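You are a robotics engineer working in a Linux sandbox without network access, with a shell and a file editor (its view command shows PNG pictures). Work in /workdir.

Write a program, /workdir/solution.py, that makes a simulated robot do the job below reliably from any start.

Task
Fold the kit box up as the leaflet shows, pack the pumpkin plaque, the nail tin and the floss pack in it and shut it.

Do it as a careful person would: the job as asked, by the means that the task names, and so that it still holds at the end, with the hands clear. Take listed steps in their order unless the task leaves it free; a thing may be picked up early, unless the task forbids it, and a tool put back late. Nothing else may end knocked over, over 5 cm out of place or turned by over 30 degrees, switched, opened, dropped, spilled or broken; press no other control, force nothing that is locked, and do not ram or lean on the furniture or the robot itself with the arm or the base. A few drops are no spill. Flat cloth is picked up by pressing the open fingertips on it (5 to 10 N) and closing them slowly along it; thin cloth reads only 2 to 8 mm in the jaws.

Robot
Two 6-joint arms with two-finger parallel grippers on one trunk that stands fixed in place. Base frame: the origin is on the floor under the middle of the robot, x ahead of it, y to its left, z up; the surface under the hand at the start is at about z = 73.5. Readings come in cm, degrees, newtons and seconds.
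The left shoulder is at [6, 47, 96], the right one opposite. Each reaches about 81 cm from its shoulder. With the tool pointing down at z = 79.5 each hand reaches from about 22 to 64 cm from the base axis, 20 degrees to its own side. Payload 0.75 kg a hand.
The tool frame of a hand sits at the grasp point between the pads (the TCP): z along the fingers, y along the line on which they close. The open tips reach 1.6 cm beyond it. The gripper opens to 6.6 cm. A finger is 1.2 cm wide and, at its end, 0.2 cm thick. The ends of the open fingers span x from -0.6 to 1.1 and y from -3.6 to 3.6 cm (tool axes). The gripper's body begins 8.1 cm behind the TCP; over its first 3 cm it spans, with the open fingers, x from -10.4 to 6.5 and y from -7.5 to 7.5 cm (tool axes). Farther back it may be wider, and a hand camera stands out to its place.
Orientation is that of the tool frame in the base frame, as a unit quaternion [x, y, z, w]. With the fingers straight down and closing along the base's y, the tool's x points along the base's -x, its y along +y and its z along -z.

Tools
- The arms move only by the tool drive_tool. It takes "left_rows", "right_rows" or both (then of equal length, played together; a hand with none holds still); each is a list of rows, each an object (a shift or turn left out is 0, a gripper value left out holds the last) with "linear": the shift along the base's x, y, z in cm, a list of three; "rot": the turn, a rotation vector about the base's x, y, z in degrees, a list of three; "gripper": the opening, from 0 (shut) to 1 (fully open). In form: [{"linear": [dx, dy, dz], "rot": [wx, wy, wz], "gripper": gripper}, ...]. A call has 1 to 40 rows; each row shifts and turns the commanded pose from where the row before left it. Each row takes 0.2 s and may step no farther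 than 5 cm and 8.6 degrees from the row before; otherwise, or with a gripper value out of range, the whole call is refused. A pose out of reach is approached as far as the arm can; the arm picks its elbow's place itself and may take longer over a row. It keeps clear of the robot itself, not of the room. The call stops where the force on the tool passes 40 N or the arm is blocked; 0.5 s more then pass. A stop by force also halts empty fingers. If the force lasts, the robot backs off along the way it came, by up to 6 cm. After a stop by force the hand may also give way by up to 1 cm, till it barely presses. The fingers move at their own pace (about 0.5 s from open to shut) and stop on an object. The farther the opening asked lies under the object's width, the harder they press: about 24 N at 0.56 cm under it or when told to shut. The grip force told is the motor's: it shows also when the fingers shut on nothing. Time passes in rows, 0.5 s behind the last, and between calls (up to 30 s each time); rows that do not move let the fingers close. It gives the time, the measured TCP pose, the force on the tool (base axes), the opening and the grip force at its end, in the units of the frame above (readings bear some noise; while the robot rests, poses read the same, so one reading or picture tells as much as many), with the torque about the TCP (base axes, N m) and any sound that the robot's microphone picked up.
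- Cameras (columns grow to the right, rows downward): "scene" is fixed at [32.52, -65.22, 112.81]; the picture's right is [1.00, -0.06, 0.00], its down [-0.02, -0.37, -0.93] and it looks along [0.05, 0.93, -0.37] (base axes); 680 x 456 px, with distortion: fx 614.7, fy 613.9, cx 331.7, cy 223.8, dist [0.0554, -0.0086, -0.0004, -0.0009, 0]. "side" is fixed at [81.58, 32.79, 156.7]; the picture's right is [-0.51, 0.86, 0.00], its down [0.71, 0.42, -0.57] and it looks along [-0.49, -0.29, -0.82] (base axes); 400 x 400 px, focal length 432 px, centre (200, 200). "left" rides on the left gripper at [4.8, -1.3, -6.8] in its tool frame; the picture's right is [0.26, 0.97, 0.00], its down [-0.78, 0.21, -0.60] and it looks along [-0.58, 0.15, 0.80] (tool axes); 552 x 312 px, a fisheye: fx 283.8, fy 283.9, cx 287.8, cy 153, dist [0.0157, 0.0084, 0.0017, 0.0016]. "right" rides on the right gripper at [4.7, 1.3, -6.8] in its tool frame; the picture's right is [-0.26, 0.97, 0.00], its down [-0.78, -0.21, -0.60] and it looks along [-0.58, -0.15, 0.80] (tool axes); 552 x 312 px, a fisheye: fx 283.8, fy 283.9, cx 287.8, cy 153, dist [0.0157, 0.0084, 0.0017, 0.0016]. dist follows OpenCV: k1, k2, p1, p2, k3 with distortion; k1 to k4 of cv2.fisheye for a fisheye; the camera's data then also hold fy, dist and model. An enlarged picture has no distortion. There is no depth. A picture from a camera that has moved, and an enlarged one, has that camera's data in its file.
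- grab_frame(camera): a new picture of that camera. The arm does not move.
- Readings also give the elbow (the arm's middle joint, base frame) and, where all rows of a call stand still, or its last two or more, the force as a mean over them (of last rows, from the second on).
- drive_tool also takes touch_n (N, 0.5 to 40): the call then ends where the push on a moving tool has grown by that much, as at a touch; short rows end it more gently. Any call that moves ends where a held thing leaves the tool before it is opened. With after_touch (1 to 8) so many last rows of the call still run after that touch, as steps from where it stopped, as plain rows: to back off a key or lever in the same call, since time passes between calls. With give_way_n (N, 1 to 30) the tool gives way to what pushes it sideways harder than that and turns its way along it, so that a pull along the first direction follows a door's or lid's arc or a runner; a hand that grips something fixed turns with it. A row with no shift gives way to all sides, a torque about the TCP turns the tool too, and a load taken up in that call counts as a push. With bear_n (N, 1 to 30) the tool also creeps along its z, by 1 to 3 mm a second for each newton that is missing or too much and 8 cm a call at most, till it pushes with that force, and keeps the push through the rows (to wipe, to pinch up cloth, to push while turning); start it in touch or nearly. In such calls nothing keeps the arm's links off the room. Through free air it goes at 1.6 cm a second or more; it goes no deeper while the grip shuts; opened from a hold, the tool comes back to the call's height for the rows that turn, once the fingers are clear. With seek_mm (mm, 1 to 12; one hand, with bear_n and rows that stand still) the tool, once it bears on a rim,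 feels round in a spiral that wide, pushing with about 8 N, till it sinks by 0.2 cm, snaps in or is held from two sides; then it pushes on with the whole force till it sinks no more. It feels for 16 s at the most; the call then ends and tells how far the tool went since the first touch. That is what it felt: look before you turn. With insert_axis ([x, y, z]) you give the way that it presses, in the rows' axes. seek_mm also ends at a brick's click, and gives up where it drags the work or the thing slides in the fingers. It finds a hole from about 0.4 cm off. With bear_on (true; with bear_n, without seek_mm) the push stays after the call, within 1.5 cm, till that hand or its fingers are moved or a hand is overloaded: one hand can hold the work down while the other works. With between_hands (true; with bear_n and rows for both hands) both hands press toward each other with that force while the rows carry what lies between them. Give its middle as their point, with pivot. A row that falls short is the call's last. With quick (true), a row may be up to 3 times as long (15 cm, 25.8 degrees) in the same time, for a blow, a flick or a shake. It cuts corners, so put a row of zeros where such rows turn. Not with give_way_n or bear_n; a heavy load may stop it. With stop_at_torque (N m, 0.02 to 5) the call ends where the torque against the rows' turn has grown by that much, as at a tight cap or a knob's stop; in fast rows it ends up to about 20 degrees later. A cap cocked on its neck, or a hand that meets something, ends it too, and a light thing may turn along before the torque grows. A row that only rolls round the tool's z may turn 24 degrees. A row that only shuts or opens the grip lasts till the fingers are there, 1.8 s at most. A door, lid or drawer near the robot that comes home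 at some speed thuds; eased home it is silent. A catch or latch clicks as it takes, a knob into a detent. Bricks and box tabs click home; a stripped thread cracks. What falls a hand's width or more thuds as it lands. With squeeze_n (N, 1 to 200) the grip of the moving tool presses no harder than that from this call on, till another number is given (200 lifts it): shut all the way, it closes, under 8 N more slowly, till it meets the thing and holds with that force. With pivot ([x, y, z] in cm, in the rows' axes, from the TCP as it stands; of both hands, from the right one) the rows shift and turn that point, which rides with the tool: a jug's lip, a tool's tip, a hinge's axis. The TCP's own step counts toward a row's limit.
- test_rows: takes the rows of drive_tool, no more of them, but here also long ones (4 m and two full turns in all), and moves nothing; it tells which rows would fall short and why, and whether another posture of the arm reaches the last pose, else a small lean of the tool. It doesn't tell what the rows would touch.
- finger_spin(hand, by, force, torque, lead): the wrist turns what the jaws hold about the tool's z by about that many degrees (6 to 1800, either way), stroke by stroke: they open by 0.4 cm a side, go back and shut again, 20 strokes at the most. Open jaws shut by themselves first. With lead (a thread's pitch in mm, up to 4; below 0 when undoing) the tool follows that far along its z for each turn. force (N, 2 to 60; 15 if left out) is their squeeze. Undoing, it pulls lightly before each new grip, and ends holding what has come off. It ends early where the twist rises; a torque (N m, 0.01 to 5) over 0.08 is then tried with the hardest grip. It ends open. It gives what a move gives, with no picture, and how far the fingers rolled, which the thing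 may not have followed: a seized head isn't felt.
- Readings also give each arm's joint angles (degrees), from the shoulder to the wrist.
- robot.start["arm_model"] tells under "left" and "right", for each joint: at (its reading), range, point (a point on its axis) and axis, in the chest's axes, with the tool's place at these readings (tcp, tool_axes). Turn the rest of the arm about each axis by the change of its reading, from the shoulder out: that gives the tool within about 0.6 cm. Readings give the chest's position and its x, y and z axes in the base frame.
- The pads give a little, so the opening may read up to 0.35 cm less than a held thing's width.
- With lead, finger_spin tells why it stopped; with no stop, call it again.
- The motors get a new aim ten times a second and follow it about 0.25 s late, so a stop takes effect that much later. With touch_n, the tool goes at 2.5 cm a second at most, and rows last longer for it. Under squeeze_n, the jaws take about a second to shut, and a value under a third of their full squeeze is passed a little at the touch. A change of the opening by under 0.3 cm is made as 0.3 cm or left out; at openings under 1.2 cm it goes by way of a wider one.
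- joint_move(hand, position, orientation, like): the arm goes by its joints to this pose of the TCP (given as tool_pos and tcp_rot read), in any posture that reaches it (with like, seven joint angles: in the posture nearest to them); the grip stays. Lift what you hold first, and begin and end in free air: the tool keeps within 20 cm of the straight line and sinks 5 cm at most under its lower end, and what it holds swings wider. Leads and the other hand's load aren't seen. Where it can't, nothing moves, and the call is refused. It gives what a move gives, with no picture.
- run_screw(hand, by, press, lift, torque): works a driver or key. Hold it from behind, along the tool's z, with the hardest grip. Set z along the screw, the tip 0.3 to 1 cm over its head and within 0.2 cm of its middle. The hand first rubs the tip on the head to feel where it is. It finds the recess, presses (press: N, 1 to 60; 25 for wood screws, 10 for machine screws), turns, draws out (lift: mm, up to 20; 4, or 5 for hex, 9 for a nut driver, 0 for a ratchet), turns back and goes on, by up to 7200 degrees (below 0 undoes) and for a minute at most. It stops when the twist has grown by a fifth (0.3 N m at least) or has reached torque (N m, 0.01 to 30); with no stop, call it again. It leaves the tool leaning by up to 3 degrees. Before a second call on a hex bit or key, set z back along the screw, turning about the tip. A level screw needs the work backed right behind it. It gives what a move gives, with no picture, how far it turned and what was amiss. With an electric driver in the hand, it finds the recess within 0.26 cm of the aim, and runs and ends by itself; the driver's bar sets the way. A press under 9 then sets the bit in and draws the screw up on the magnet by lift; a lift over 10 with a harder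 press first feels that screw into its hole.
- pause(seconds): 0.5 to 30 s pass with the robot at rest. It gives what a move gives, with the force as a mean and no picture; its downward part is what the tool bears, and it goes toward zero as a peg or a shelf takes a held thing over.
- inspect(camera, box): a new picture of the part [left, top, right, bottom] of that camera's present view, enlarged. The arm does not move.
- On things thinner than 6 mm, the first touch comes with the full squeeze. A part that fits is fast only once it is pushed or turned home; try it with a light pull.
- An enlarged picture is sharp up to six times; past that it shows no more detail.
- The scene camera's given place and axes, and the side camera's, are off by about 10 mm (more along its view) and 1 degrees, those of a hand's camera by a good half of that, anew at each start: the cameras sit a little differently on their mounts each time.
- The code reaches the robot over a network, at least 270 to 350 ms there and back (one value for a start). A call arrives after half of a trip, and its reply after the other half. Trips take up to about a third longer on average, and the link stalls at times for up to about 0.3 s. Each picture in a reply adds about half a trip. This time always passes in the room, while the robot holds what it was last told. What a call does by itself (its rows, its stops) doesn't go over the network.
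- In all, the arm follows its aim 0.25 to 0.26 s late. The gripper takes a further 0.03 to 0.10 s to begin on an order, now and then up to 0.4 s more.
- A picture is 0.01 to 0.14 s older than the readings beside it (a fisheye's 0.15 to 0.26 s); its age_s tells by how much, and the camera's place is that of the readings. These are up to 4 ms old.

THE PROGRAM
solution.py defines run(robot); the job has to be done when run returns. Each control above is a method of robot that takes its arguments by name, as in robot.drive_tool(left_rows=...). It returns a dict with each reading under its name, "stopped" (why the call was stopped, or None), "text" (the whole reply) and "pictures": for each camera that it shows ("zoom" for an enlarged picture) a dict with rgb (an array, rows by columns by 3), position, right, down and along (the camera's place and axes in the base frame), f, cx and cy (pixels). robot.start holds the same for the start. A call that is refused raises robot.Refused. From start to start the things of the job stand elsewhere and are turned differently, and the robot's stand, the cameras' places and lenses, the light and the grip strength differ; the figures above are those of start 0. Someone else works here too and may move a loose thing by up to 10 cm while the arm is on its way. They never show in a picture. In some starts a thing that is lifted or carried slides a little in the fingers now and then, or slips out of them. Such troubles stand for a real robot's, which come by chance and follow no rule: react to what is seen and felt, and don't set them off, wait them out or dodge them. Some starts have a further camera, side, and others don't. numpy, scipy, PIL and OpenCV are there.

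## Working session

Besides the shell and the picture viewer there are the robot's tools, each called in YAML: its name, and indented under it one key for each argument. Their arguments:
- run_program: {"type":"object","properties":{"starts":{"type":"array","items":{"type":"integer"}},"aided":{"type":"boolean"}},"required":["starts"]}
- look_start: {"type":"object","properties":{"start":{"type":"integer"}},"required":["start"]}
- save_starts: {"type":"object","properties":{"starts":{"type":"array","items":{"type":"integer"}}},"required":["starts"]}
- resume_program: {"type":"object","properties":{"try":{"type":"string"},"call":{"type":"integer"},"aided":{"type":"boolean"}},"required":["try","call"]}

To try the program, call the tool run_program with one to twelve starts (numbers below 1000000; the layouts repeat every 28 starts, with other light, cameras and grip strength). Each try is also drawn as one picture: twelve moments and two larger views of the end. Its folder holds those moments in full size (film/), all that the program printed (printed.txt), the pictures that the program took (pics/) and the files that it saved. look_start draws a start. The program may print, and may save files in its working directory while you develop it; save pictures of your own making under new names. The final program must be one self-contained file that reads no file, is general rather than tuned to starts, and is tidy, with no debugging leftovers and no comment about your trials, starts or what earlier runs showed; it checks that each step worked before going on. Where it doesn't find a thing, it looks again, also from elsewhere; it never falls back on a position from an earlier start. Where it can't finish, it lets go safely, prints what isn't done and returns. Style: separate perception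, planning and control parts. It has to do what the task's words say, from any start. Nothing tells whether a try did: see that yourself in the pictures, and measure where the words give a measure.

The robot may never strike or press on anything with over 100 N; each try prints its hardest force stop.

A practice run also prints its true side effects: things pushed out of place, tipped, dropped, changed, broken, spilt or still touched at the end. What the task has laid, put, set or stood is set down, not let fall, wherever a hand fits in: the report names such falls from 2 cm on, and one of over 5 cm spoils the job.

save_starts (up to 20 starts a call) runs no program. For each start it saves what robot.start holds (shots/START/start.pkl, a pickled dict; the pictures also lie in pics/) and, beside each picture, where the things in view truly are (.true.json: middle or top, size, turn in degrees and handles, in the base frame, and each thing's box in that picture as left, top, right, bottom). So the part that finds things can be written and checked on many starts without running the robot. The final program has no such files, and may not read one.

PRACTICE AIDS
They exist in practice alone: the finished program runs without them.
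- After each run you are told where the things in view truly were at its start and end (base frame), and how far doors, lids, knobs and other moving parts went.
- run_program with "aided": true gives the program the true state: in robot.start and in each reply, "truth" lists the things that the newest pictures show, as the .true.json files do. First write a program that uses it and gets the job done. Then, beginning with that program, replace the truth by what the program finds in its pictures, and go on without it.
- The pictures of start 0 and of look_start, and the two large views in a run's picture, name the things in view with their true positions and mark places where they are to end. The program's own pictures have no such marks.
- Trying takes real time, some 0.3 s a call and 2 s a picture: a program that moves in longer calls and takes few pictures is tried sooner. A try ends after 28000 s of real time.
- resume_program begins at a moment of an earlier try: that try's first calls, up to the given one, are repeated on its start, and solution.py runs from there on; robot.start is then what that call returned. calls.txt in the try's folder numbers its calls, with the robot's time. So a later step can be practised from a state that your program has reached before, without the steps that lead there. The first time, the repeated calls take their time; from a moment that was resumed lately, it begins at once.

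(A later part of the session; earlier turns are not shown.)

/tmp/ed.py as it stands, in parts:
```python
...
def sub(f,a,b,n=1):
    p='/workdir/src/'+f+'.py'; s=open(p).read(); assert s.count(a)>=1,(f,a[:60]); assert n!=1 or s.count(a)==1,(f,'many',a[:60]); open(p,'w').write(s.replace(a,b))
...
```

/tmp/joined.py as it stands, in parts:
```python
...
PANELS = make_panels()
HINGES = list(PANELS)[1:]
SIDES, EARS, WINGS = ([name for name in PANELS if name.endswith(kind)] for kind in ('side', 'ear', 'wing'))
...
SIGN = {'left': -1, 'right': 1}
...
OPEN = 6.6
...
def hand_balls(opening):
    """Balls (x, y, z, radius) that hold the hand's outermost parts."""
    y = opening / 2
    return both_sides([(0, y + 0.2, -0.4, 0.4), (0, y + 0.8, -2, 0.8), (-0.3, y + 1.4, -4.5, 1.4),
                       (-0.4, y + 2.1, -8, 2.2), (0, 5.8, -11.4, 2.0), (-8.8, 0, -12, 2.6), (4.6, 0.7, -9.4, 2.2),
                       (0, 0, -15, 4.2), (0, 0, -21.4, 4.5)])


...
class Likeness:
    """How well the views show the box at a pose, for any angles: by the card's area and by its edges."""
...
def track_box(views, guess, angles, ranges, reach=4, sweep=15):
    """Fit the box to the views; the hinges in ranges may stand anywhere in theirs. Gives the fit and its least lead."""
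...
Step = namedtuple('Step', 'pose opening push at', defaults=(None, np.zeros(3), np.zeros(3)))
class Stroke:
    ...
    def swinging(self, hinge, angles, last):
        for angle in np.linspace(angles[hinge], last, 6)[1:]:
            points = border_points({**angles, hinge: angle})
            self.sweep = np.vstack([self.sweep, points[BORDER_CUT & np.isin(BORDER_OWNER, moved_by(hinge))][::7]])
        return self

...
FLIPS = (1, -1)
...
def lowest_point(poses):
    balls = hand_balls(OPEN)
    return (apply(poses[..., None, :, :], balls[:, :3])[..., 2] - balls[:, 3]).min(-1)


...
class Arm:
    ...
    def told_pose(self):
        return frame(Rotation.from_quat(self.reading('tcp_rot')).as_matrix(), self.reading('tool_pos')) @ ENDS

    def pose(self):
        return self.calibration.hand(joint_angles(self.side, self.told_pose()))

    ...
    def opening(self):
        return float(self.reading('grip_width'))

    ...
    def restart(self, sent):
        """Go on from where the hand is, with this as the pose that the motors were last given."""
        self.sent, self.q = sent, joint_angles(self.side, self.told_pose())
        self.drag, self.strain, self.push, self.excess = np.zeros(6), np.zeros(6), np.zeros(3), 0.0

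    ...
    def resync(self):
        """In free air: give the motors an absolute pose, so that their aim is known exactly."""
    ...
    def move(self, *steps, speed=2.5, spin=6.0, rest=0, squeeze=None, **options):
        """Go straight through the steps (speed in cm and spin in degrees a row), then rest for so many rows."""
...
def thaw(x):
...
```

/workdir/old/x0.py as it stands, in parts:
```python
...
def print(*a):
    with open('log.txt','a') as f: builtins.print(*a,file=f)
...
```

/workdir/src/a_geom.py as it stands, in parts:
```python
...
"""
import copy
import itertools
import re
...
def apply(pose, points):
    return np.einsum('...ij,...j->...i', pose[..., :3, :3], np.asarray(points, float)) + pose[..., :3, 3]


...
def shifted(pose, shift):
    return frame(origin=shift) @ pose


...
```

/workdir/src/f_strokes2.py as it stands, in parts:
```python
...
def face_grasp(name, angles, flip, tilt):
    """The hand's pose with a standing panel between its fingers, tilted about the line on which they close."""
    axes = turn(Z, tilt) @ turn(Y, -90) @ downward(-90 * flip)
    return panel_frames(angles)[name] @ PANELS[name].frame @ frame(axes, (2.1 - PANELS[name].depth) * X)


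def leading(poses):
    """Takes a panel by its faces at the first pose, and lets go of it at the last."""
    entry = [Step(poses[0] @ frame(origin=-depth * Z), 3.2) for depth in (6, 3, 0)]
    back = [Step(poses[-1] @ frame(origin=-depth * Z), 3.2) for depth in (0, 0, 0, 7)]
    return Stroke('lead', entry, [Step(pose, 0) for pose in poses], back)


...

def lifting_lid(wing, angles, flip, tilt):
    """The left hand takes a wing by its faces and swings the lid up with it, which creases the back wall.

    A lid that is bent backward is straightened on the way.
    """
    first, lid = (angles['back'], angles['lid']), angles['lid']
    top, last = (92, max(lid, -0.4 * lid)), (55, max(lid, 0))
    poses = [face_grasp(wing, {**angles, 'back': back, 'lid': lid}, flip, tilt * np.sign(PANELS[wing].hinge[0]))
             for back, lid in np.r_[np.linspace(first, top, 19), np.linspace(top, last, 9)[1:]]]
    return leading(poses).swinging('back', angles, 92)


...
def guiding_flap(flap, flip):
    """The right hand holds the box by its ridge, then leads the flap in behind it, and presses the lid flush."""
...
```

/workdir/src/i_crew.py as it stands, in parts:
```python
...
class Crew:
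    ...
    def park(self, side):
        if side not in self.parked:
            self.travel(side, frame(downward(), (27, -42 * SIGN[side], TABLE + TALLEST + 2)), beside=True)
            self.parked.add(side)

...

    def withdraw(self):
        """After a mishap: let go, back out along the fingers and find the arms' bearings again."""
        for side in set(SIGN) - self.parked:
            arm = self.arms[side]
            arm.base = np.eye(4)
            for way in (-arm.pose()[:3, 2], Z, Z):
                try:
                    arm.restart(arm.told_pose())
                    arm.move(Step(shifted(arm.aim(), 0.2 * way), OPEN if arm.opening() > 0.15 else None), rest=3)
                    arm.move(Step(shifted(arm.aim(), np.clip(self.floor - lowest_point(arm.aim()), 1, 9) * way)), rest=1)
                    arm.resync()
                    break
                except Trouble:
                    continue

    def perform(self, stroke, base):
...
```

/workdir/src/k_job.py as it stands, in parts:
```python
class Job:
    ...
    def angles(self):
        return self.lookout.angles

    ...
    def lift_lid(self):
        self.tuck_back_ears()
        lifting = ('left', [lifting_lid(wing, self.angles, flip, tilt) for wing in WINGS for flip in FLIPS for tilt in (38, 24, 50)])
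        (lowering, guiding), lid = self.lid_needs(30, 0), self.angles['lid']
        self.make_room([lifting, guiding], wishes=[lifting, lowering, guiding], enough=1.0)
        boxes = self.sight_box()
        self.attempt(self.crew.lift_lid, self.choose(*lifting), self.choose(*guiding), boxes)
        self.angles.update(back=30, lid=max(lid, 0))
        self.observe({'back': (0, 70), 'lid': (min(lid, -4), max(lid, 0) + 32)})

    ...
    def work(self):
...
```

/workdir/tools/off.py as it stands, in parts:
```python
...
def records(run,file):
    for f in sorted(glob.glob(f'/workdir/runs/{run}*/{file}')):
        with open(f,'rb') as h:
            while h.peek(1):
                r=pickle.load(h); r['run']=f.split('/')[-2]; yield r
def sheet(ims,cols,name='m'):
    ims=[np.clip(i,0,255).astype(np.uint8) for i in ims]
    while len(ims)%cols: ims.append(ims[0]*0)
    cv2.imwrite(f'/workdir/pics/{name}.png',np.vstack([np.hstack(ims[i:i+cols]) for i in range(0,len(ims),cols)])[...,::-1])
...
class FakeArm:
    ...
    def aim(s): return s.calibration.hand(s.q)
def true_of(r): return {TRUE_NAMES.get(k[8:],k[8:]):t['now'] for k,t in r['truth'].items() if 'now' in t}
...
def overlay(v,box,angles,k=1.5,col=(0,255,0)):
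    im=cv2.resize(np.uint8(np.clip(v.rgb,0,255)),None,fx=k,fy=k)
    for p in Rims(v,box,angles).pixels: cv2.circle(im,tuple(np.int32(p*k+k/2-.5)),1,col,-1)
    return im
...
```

```bash
cd /workdir && cat > /tmp/ed1.py <<'EOF'
from ed import *
sub('src/f_strokes2.py', '''def lifting_lid(wing, angles, flip, tilt):
    """The left hand takes a wing by its faces and swings the lid up with it, which creases the back wall.

    A lid that is bent backward is straightened on the way.
    """
    first, lid = (angles['back'], angles['lid']), angles['lid']
    top, last = (92, max(lid, -0.4 * lid)), (55, max(lid, 0))
    poses = [face_grasp(wing, {**angles, 'back': back, 'lid': lid}, flip, tilt * np.sign(PANELS[wing].hinge[0]))
             for back, lid in np.r_[np.linspace(first, top, 19), np.linspace(top, last, 9)[1:]]]
    return leading(poses).swinging('back', angles, 92)
''', '''def gap_between(pose, other):
    """The room between two shut hands at these poses."""
    balls = hand_balls(0)
    apart = norm(apply(pose, balls[:, None, :3]) - apply(other, balls[:, :3]), axis=-1)
    return (apart - balls[:, None, 3] - balls[:, 3]).min()


WING_GRIPS = (1, 38), (1, 50), (1, 24), (-1, 50)


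def lifting_lid(wing, angles, flip, tilt):
    """The left hand takes a wing by its faces and swings the lid up with it, which creases the back wall.

    It keeps clear of the right hand on the ridge. A lid that is bent backward is straightened on the way.
    """
    first, top = (angles['back'], angles['lid']), (92, max(0, -0.4 * angles['lid']))
    sign, holds = np.sign(PANELS[wing].hinge[0]), [guiding_flap(0, way).work[-1].pose for way in FLIPS]
    poses = [face_grasp(wing, {**angles, 'back': back, 'lid': lid}, sign * flip, sign * tilt)
             for back, lid in np.r_[np.linspace(first, top, 19), np.linspace(top, (55, 0), 9)[1:]]]
    poses = [pose for pose in poses if all(gap_between(pose, hold) > 0.8 for hold in holds)]
    return leading(poses).swinging('back', angles, 92)
''')
sub('src/k_job.py', '''        lifting = ('left', [lifting_lid(wing, self.angles, flip, tilt) for wing in WINGS for flip in FLIPS for tilt in (38, 24, 50)])
''', '''        lifting = ('left', [lifting_lid(wing, self.angles, *grip) for wing in WINGS for grip in WING_GRIPS])
''')
sub('src/k_job.py', '''        self.angles.update(back=30, lid=max(lid, 0))
''', '''        self.angles.update(back=30, lid=0)
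''')
sub('src/i_crew.py', '''    def withdraw(self):
        """After a mishap: let go, back out along the fingers and find the arms' bearings again."""
        for side in set(SIGN) - self.parked:
            arm = self.arms[side]
            arm.base = np.eye(4)
            for way in (-arm.pose()[:3, 2], Z, Z):
                try:
                    arm.restart(arm.told_pose())
                    arm.move(Step(shifted(arm.aim(), 0.2 * way), OPEN if arm.opening() > 0.15 else None), rest=3)
                    arm.move(Step(shifted(arm.aim(), np.clip(self.floor - lowest_point(arm.aim()), 1, 9) * way)), rest=1)
                    arm.resync()
                    break
                except Trouble:
                    continue
''', '''    def back_out(self, arm, way):
        arm.base = np.eye(4)
        arm.restart(arm.told_pose())
        arm.move(Step(shifted(arm.aim(), 0.2 * way), OPEN if arm.opening() > 0.15 else None), rest=3)
        arm.move(Step(shifted(arm.aim(), np.clip(self.floor - lowest_point(arm.aim()), 1, 9) * way)), rest=1)
        arm.resync()

    def withdraw(self):
        """After a mishap: let go, back out along the fingers and find the arms' bearings again.

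        Of two hands at work the upper one goes first, and gets out of the other's way.
        """
        working = sorted((arm for arm in self.arms.values() if arm.side not in self.parked),
                         key=lambda arm: -arm.pose()[2, 3])
        for arm in working:
            for way in (-arm.pose()[:3, 2], Z, Z):
                with contextlib.suppress(Trouble):
                    self.back_out(arm, way)
                    if arm is not working[-1]:
                        self.park(arm.side)
                    break
''')
sub('src/a_geom.py', 'import copy\n', 'import contextlib\nimport copy\n')
EOF
PYTHONPATH=tools python3 /tmp/ed1.py && cat src/d_fit.py && cat tools/off.py | head -60
```

```text
Traceback (most recent call last):
  File "/tmp/ed1.py", line 2, in <module>
    sub('src/f_strokes2.py', '''def lifting_lid(wing, angles, flip, tilt):
    ~~~^^^^^^^^^^^^^^^^^^^^^^^^^^^^^^^^^^^^^^^^^^^^^^^^^^^^^^^^^^^^^^^^^^^
  File "/tmp/ed.py", line 3, in sub
    p='/workdir/src/'+f+'.py'; s=open(p).read(); assert s.count(a)>=1,(f,a[:60]); assert n!=1 or s.count(a)==1,(f,'many',a[:60]); open(p,'w').write(s.replace(a,b))
                                 ~~~~^^^
FileNotFoundError: [Errno 2] No such file or directory: '/workdir/src/src/f_strokes2.py.py'
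```

```bash
cd /workdir && grep -n "fl=\|fl[0-9]" runs/093_start30/log.txt | cut -c1-170 | head -50; grep -h "ba=" runs/093_*/log.txt | cut -c1-150
```

```text
169:836 scoop3 m1.9 fl=27/25 ^54 e [-0.0 -0.0 -0.4] 0.79/240/20 OFF lw98/84
170:847 hoist3 m1.4 fl=48/48 ^94 e [-0.2 0.2 -0.8] 0.61/239/18 OFF lw98/84
171:859 press18 m1.1 fl=67/67 ^131 e [-0.1 0.2 0.1] 0.60/238/24 0.63/452/57 OFF lw98/84
251:974 left fl=66/67 ^67 e [-0.1 0.1 0.1] 0.77/271/29 OFF lbe98/92
271:1026 right e [0.0 -0.0 0.2] 0.68/218/99 OFF fl30/62
281:1042 left ba=32/36 li=17/4 ^14 e [-0.1 -0.5 -1.1] 0.66/258/60 OFF fl30/60
282:1045 right e [-0.0 -0.0 -0.9] 0.70/245/99 OFF li17/4 fl30/60
283:1048 left e [-0.1 -0.6 -0.7] 0.82/270/99 OFF li17/4 fl30/60
297:1065 left ba=88/88 li=90/94 ^94 e [0.2 0.0 -0.5] 0.65/201/79 OFF fl30/86
298:1067 left li=96/94 ^94 e [0.2 -0.0 -0.5] 0.72/216/66 OFF fl30/86
893 left ba=25/28 li=4/0 ^6 e [0.2 -0.1 0.0] 0.91/468/99
916 left ba=86/88 li=93/94 ^94 e [-0.0 -0.3 -0.6] 0.86/289/78 OFF fl62/86
1006 left ba=7/29 li=16/0 ^6 e [-0.0 -0.3 0.5] 0.78/314/48 OFF rbe102/96
1042 left ba=32/36 li=17/4 ^14 e [-0.1 -0.5 -1.1] 0.66/258/60 OFF fl30/60
1065 left ba=88/88 li=90/94 ^94 e [0.2 0.0 -0.5] 0.65/201/79 OFF fl30/86
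853 left ba=24/30 li=5/0 ^3 e [0.0 -0.1 0.6] 0.90/374/99
876 left ba=83/88 li=97/91 ^92 e [0.4 -0.3 0.3] 0.89/306/71 OFF fl60/87
940 left ba=25/29 li=4/0 ^4 e [-0.1 -0.0 -0.2] 0.86/403/99 OFF to90/83
963 left ba=96/88 li=81/94 ^94 e [0.1 0.8 -0.2] 0.81/218/37 OFF in90/96 to90/83 fl53/86
1034 left ba=29/30 li=1/0 ^5 e [-0.0 0.2 0.0] 0.91/361/99
1057 left ba=97/88 li=81/93 ^93 e [0.2 0.8 -0.2] 0.86/249/37 OFF rbe100/91 lbe98/91 fl60/87
954 left ba=28/30 li=3/0 ^2 e [0.2 0.1 -0.3] 0.91/459/99
977 left ba=86/88 li=93/93 ^93 e [-0.1 -0.2 -0.3] 0.90/320/95 OFF fl64/87
907 left ba=10/26 li=8/-1 ^8 e [0.1 -0.4 -0.3] 0.78/327/10
947 left ba=22/24 li=-1/0 ^0 e [-0.1 -0.1 -0.3] 0.85/329/79
970 left ba=28/30 li=5/2 ^4 e [-0.2 0.1 -0.0] 0.85/371/99
993 left ba=86/88 li=93/94 ^94 e [0.0 -0.2 0.0] 0.88/303/95 OFF fl63/86
850 left ba=29/31 li=2/0 ^2 e [0.2 -0.2 0.6] 0.88/400/99
873 left ba=91/88 li=88/93 ^93 e [0.5 0.3 -0.5] 0.90/270/67 OFF lbe96/90 fl68/87
1068 left ba=28/30 li=2/0 ^3 e [0.1 0.0 -0.2] 0.90/393/99
1100 left ba=88/88 li=91/94 ^94 e [0.1 0.1 0.1] 0.89/300/5 0.88/455/82 OFF fl65/86
954 left ba=29/30 li=3/0 ^3 e [0.1 0.1 -0.7] 0.87/435/99
977 left ba=82/88 li=98/94 ^94 e [0.3 -0.4 -0.7] 0.88/293/70 OFF rbe96/90 fl61/86
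946 left ba=27/30 li=3/0 ^2 e [-0.0 -0.2 -0.7] 0.85/284/27
971 left ba=84/88 li=95/92 ^93 e [0.4 -0.1 -0.8] 0.86/281/61 OFF fl62/87
920 left ba=27/31 li=3/0 ^1 e [-0.0 -0.0 -0.1] 0.85/396/99
943 left ba=85/88 li=96/93 ^93 e [0.0 -0.2 -0.1] 0.88/297/74 OFF rbe100/90 lbe99/90 fl61/87
```

```bash
cd /workdir && cat tools/ed.py; sed -i "s#'src/\([a-z_0-9]*\)\.py'#'\1'#" /tmp/ed1.py && PYTHONPATH=tools python3 /tmp/ed1.py && cat src/d_fit.py && cat tools/off.py | cut -c1-220 | head -40; sed -n 251,272p runs/093_start30/log.txt | cut -c1-170
```

```text
import re
def sub(f,a,b,n=1):
    p='/workdir/src/'+f+'.py'; s=open(p).read(); assert s.count(a)>=1,(f,a[:60]); assert n!=1 or s.count(a)==1,(f,'many',a[:60]); open(p,'w').write(s.replace(a,b))
def between(f,a,b,new):
    p='/workdir/src/'+f+'.py'; s=open(p).read(); i=s.index(a); j=s.index(b,i) if b else len(s); open(p,'w').write(s[:i]+new+s[j:])


# ---------------------------------------------------------------- the box in pictures
def first_hits(eye, points, frames):
    """For each panel, where the ray from the eye through each point meets it (1 at the point)."""
    hits = np.full((len(PANELS), len(points)), np.inf)
    for row, (name, panel) in zip(hits, PANELS.items()):
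        axes, origin = frames[name][:3, :3], frames[name][:3, 3]
        start, way = (eye - origin) @ axes, (points - eye) @ axes
        t = (np.sign(start[2]) * HALF_CARD - start[2]) / (way[:, 2] + 1e-9)
        xy = start[:2] + t[:, None] * way[:, :2]
        near = np.flatnonzero((t > 0) & np.all((xy > panel.corners.min(0)) & (xy < panel.corners.max(0)), 1))
        met = near[panel.holds(xy[near])] if len(near) else near
        row[met] = t[met]
    return hits


class Rims:
    """The card's edges that a view should show (of the panels numbered in only), as points in its picture."""

    def __init__(self, view, box, angles, only=range(len(PANELS))):
        self.view, self.frames, self.to_camera = view, panel_frames(angles), inv(view.camera) @ box
        eye = inv(self.to_camera)[:3, 3]
        index = np.flatnonzero(np.isin(BORDER_OWNER, only))
        poses, cut = border_frames(self.frames)[index], BORDER_CUT[index]
        middle, face = apply(poses, BORDER_POINT[index]), poses[:, :3, 2]
        normal = apply(poses, BORDER_NORMAL[index]) - poses[:, :3, 3]
        facing, onto = (np.sum(direction * unit(eye - middle), 1) for direction in (face, normal))
        face = face * np.sign(facing)[:, None]
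        points = middle + HALF_CARD * face
        outward = np.where((onto > 0.5)[:, None], -face, normal)
        pixels, along, out = (view.pixels(apply(self.to_camera, points + 0.02 * direction))
                              for direction in (0, np.cross(face, normal), outward))
        across = unit((along - pixels) @ [[0, 1], [-1, 0]])
        across *= np.sign(np.sum((out - pixels) * across, 1))[:, None]
        grazing = np.abs(facing) < 0.12
        shown = np.flatnonzero(view.sees(pixels) & (~grazing | cut & (onto > 0.5)))
        hits, beside = np.split(first_hits(eye, np.vstack([points[shown], (points + 0.2 * outward)[shown]]), self.frames), 2, 1)
        hits[BORDER_OWNER[index[shown]], np.arange(len(shown))] = np.inf
        backed = beside.min(0, initial=np.inf) < np.inf
        keep = (hits.min(0, initial=np.inf) > 0.99) & (cut[shown] | ~backed)
        shown, backed = shown[keep], backed[keep]
        self.owner, self.points = BORDER_OWNER[index[shown]], points[shown]
        self.pixels, self.across = pixels[shown], across[shown]
        self.backed, self.either_way = backed, grazing[shown] | backed & (onto[shown] < 0.2)

    def measure(self, reach):
        """How far (pixels) from each point the picture has a fitting edge, and its contrast."""
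        blur, steps = max(0.8, reach / 12), np.arange(-reach - 4, reach + 4.1, 0.5)
        pixels = self.pixels[:, None] + self.across[:, None] * steps[:, None]
        rgb = ndimage.gaussian_filter1d(self.view.sample(pixels), 2 * blur, axis=1)
        slope, inner, outer = -np.gradient(rgb, axis=1)[:, 8:-8] * 5 * blur, rgb[:, 4:-12], rgb[:, 12:-4]
        inward = np.maximum(slope[..., 0], slope[..., 0] - slope[..., 2]) / (inner[..., 0] + 30) * (warmth(inner) > 0.035)
        outward = -slope[..., 0] / (outer[..., 0] + 30) * (warmth(outer) > 0.035) * self.either_way[:, None]
        contrast = np.maximum(inward, outward) * self.view.sees(pixels[:, 8:-8])
        steps, rows = steps[8:-8], np.arange(len(pixels))
        peak = (contrast >= np.roll(contrast, 1, 1)) & (contrast >= np.roll(contrast, -1, 1))
        merit = peak * np.sqrt(np.maximum(contrast, 0)) * (1 - 0.6 * (steps / (reach + 1)) ** 2)
        best = merit[:, 1:-1].argmax(1) + 1
        a, b, c = (contrast[rows, best + i] for i in (-1, 0, 1))
        return steps[best] + 0.5 * np.clip(0.5 * (a - c) / (a - 2 * b + c - 1e-9), -1, 1), b * peak[rows, best]

    def support(self):
        offset, contrast = self.measure(3)
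        return np.sum(np.minimum(contrast / 0.15, 1) * np.exp(-(offset / 2.5) ** 2) - 0.35)

    def jacobian(self, hinges):
        """How far each point moves across its edge with the box's twist and with the hinges' angles."""
        local = apply(self.to_camera, self.points)
        pull = np.stack([np.sum((self.view.pixels(local + 1e-3 * way) - self.pixels) * self.across, 1) * 1e3
                         for way in self.to_camera[:3, :3].T], 1)
        columns = [pull, np.radians(np.cross(self.points, pull))]
        for name in hinges:
            axis, point = self.frames[name][:3, :3] @ PANELS[name].axis, apply(self.frames[name], PANELS[name].hinge)
            columns.append(np.radians(np.cross(self.points - point, pull) @ axis) * np.isin(self.owner, moved_by(name)))
        return np.column_stack(columns)


Fit = namedtuple('Fit', 'box angles covariance share count')


def fit_rims(views, box, angles, box_slack, slack, reach, only=range(len(PANELS))):
    """Move the box and its hinges till the rims lie on the pictures' edges.

    box_slack and slack are the standard deviations of the box's twist and of the hinges that may move.
    """
    prior = 1 / np.r_[box_slack, list(slack.values())] ** 2
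    x = np.zeros(len(prior))

    def state():
        return box @ twist(x[:6]), {**angles, **{name: angles[name] + d for name, d in zip(slack, x[6:])}}

    for reach in [r for r in (40, 30, 20, 14, 9, 6, 4, 3, 2.5) if r <= reach]:
        rims = [Rims(view, *state(), only) for view in views]
        offset, contrast = np.hstack([part.measure(reach) for part in rims])
        jacobian, scale, step = np.vstack([part.jacobian(slack) for part in rims]), max(0.7, reach / 5), 0 * x
        for _ in range(6):
            miss = offset - jacobian @ step
            weight = np.clip(contrast / 0.15, 0, 1) * (contrast > 0.04) / (1 + (miss / scale) ** 2) / (2 * scale) ** 2
            information = jacobian.T @ (jacobian * weight[:, None]) + np.diag(prior)
            step = np.linalg.solve(information, jacobian.T @ (weight * offset) - prior * x)
        x = x + step
    found = (np.abs(miss) < 1.5) & (contrast > 0.04)
    return Fit(*state(), inv(information), found.sum() / max(len(found), 1), int(found.sum()))


class Likeness:
    """How well the views show the box at a pose, for any angles: by the card's area and by its edges."""

    def __init__(self, views, box):
        self.views, self.box, self.chart = views, box, Chart(box, 40, 0.25)
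        self.votes = [seen * card_votes(rgb) for rgb, seen in map(self.chart.colours, views)]

    def __call__(self, angles, only=range(len(PANELS))):
        outlines = panel_outlines(angles)
        return sum(np.sum(votes * self.chart.shadow(view, outlines)) * self.chart.cell ** 2
                   + Rims(view, self.box, angles, only).support() for view, votes in zip(self.views, self.votes))

    def best_angle(self, angles, hinge, low, high):
        """The angle of a hinge that fits best, and by how much it beats the clearly different ones."""
        trials = np.arange(low, high + 0.1, 2.0)
        merits = np.array([self({**angles, hinge: trial}, moved_by(hinge)) for trial in trials])
        best = merits.argmax()
        return trials[best], merits[best] - merits[np.abs(trials - trials[best]) > 11].max(initial=-np.inf)


def find_blank(views):
    """The flat blank's rough pose, anywhere in front of the robot."""
    return best_match(views, lying((38, 14, 0), BOX_LEVEL), panel_outlines(FLAT), card_votes, 36, 1.0, 24,
                      range(-180, 180, 5), ring=2)[0]


def locate_box(views, guess, angles, reach, sweep):
    """The box's pose to half a centimetre or so, within reach and sweep of the guess."""
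    outlines = panel_outlines(angles)
    if reach > 4:
        guess, _ = best_match(views, guess, outlines, card_votes, 40, 1.0, reach, np.arange(-sweep, sweep + 1, 3), 0.3)
        reach, sweep = 3, 6
    return best_match(views, guess, outlines, card_votes, 40, 0.5, reach, np.arange(-sweep, sweep + 1, 1.5), 0.5)


def track_box(views, guess, angles, ranges, reach=4, sweep=15):
    """Fit the box to the views; the hinges in ranges may stand anywhere in theirs. Gives the fit and its least lead."""
    known = [n for n in range(len(PANELS)) if n not in moved_by(*ranges)]
    slack = {name: 3 for name in HINGES if angles[name] or angles.get(PANELS[name].parent) and name in EARS}
    shapes = [angles] + [{**angles, **{hinge: low + 10 for hinge, (low, _) in ranges.items()}}] * bool(ranges)
    starts = [guess] + [locate_box(views, guess, shape, reach, sweep)[0] for shape in shapes]
    fit = max((fit_rims(views, shifted(start, HALF_CARD * Z), angles, [0.7, 0.7, 0.1, 0.25, 0.25, 2], slack, 9, known)
               for start in starts), key=lambda fit: fit.count)
    pairs = itertools.product(*[np.arange(low + 5, high, 14) for low, high in list(ranges.values())[:2]])
    shapes = [angles] + [{**angles, **dict(zip(ranges, pair))} for pair in pairs if len(pair) > 1]
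    angles, leads = dict(max(shapes, key=Likeness(views, fit.box))), {}
    for _ in range(1 + (len(ranges) > 1)):
        likeness = Likeness(views, fit.box)
        for hinge, (low, high) in ranges.items():
            angles[hinge], leads[hinge] = likeness.best_angle(angles, hinge, low, high)
        fit = fit_rims(views, fit.box, angles, [0.4, 0.4, 0.1, 0.2, 0.2, 1.5], {**slack, **dict.fromkeys(ranges, 4)}, 6)
        angles.update({hinge: fit.angles[hinge] for hinge in ranges})
    return fit._replace(box=lying(place_of(fit.box), BOX_LEVEL), angles=angles), min(leads.values(), default=np.inf)


def doubt_left(views, box, angles, hinges):
    """How ill the views would tell the box's place and the hinges' angles; about 1 for each that they tell fairly."""
    fair = np.r_[0.06, 0.06, 0.25, np.ones(len(hinges))]
    information = np.eye(len(fair)) / 100
    for view in views:
        rims = Rims(view, box, angles)
        jacobian = np.delete(rims.jacobian(hinges), [2, 3, 4], 1) * fair * np.where(rims.backed, 0.15, 0.5)[:, None]
        information += jacobian.T @ jacobian
    return np.sqrt(np.diag(inv(information))).sum()
# offline helper: from off import *
import sys,glob,pickle,time,json
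sys.path.insert(0,'/workdir/tools')
_src=''.join(open(f).read() for f in sorted(glob.glob('/workdir/src/*.py')))+open('/workdir/tools/dev.py').read()
open('/tmp/joined.py','w').write(_src); exec(compile(_src,'/tmp/joined.py','exec'))
def records(run,file):
    for f in sorted(glob.glob(f'/workdir/runs/{run}*/{file}')):
        with open(f,'rb') as h:
            while h.peek(1):
                r=pickle.load(h); r['run']=f.split('/')[-2]; yield r
def sheet(ims,cols,name='m'):
    ims=[np.clip(i,0,255).astype(np.uint8) for i in ims]
    while len(ims)%cols: ims.append(ims[0]*0)
    cv2.imwrite(f'/workdir/pics/{name}.png',np.vstack([np.hstack(ims[i:i+cols]) for i in range(0,len(ims),cols)])[...,::-1])
def room_image(room,tag=''):
    h=np.array(room.heights); im=cv2.applyColorMap(np.uint8(np.sqrt(h/27)*255),cv2.COLORMAP_JET)[...,::-1].copy(); im[h==0]=40
    im=cv2.resize(np.ascontiguousarray(im.transpose(1,0,2)[::-1]),None,fx=2,fy=2,interpolation=cv2.INTER_NEAREST); cv2.putText(im,tag,(2,14),0,.5,(255,255,255)); return im
def draw(im,P,col=(255,255,255),closed=1): cv2.polylines(im,[np.int32(np.c_[P[:,0]*4,(70-P[:,1])*4])],closed,col)
def setups():
    for r in records('08[23]','setup.pkl'):
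        r=thaw(r); r['all']=r['views']['left']+r['views']['right']; [v.balance() for v in r['all']]; yield r
class FakeArm:
    def __init__(s,side,cal): s.side=side; s.calibration=cal; s.q=cal.readings(frame(downward(),(27,-42*SIGN[side],102.5)))
    def aim(s): return s.calibration.hand(s.q)
def true_of(r): return {TRUE_NAMES.get(k[8:],k[8:]):t['now'] for k,t in r['truth'].items() if 'now' in t}
def true_box(r): t=r['truth']['kit box']; return inv(r['M'])@lying(np.r_[t['centre'][:2],t['yaw']],BOX_LEVEL)
def overlay(v,box,angles,k=1.5,col=(0,255,0)):
    im=cv2.resize(np.uint8(np.clip(v.rgb,0,255)),None,fx=k,fy=k)
    for p in Rims(v,box,angles).pixels: cv2.circle(im,tuple(np.int32(p*k+k/2-.5)),1,col,-1)
    return im
exec(open('/workdir/tools/why.py').read())
def planner_of(st):
    st=thaw(dict(st)); by={i.name:i for i in ITEMS}
    P=Planner({s:FakeArm(s,st['arms'][s]['calibration']) for s in SIGN}); P.room=st['room']; P.items={by[k]:p for k,p in st['items'].items() if k not in st['packed']}; return P
974 left fl=66/67 ^67 e [-0.1 0.1 0.1] 0.77/271/29 OFF lbe98/92
976 left lbe=93/92 ^92 e [0.0 0.0 -0.1] 0.84/324/7
980 left rbe=102/96 ^96 e [-0.0 -0.0 -0.1] 0.79/252/1 0.77/460/15
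980 place [30.4 2.8 -26.9] -> [34.9 14.8 13.1] -3.2 -> 3.3 2.1 items 0
987 lead9 m3.0 e [-0.0 -0.1 -0.1] 0.70/315/99 OFF rbe102/96
990 right e [0.1 0.1 0.1] 0.74/300/99
993 left e [0.0 0.0 0.1] 0.73/314/99 OFF rbe102/96
993 TRACE back lid flap left wing right wing left back ear right back ear m3.3 m4.1
996    r [0.2 1.9 5.1] F -2 -4 22 | 0 ? ? ? ? 92 96  | [0.0 0.0 -0.0]
998    l [6.9 29.3 2.5] F -2 1 1 | ? -0 65 98 98 ? ?  | [0.0 0.0 -0.0]
999    l [6.9 29.3 2.4] F -1 1 2 | ? 0 65 98 95 ? ?  | [0.0 0.0 -0.0]
1000    l [7.1 13.1 14.1] F -2 6 0 | ? 6 63 ? 94 ? 96  | [0.1 0.1 -0.0]
1001    l [7.0 21.1 13.1] F 4 -4 -4 | ? 2 62 ? 95 ? 96  | [0.0 0.1 -0.0]
1002    l [6.5 20.6 20.0] F -0 -1 -2 | ? ? 62 ? 95 92 96  | [0.0 0.1 -0.0]
1003    r [0.2 -5.8 11.8] F 2 3 -2 | ? -0 62 ? 95 ? ?  | [0.0 0.1 -0.0]
1006 left ba=7/29 li=16/0 ^6 e [-0.0 -0.3 0.5] 0.78/314/48 OFF rbe102/96
1014 left lbe=94/92 ^92 e [-0.0 -0.2 0.0] 0.73/285/2 0.56/368/16 0.60/576/28 0.66/892/1 OFF ba7/29
1016 left rbe=95/96 ^96 e [0.1 -0.1 -0.5] 0.65/282/8 OFF ba7/29
1016 place [34.9 14.7 12.8] -> [33.4 22.7 4.8] -1.1 -> 2.4 2.4 items 0
1023 lead7 m1.1 e [-0.1 -0.1 0.2] 0.75/192/99 OFF li16/-0 ba7/29
1026 right e [0.0 -0.0 0.2] 0.68/218/99 OFF fl30/62
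1029 left e [-0.1 -0.1 0.2] 0.69/236/99 OFF ba7/29
```

```bash
cd /workdir && cat > /tmp/v.py <<'EOF'
ims=[]
for run,n in (('093_start30',1006),('093_start37',907)):
    for r in records(run,'views.pkl'):
        if abs(r['n']-n)<=1 and 'back' in r['ranges']:
            r=thaw(r); v=r['view']; t={**r['angles'],**{k:x for k,x in true_of(r).items() if k in HINGES}}; t['back']=29 if n==1006 else 26; t['lid']=0
            fit,lead=track_box([v],r['guess'],r['angles'],r['ranges'],*r['args'])
            L=Likeness([v],fit.box)
            print(run,r['n'],fit.angles['back'],fit.angles['lid'],lead,L(fit.angles),L(t),L(r['angles']))
            print(np.array([[L({**r['angles'],'back':b,'lid':l}) for b in range(2,40,3)] for l in range(-4,22,4)]).round())
            ims+=[overlay(v,fit.box,fit.angles),overlay(v,fit.box,t,col=(255,0,0))]
sheet(ims,2)
EOF
tools/py /tmp/v.py
```

```text
093_start30 1006 25.517609431734325 2.7069234350996565 107.21965551900257 730.7566467915161 763.2592384612926 731.31370294165
[[617. 599. 609. 618. 633. 646. 660. 678. 723. 745. 746. 688. 635.]
 [609. 604. 612. 627. 642. 657. 679. 726. 731. 742. 691. 644. 610.]
 [600. 610. 626. 642. 655. 685. 721. 713. 736. 703. 659. 611. 591.]
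 [606. 620. 638. 668. 694. 708. 702. 717. 706. 661. 607. 590. 563.]
 [630. 651. 677. 691. 685. 696. 697. 700. 667. 610. 596. 567. 544.]
 [661. 684. 681. 677. 689. 682. 714. 666. 620. 602. 570. 544. 523.]
 [672. 656. 669. 679. 672. 693. 651. 618. 596. 572. 547. 525. 493.]]
093_start37 907 12.935932985134073 3.5784970582564988 15.064817945864093 642.3274599948305 655.8820172923744 631.4145545798249
[[590. 605. 622. 628. 634. 640. 640. 643. 637. 639. 637. 612. 582.]
 [600. 618. 629. 635. 638. 641. 640. 638. 637. 636. 615. 592. 562.]
 [610. 629. 634. 638. 640. 638. 638. 630. 630. 616. 599. 565. 542.]
 [623. 632. 637. 639. 635. 635. 628. 624. 617. 603. 564. 547. 533.]
 [627. 633. 635. 634. 632. 626. 620. 613. 601. 565. 550. 536. 514.]
 [628. 630. 629. 627. 620. 618. 610. 599. 562. 551. 530. 518. 488.]
 [625. 625. 623. 614. 612. 614. 597. 565. 551. 534. 515. 490. 467.]]
```

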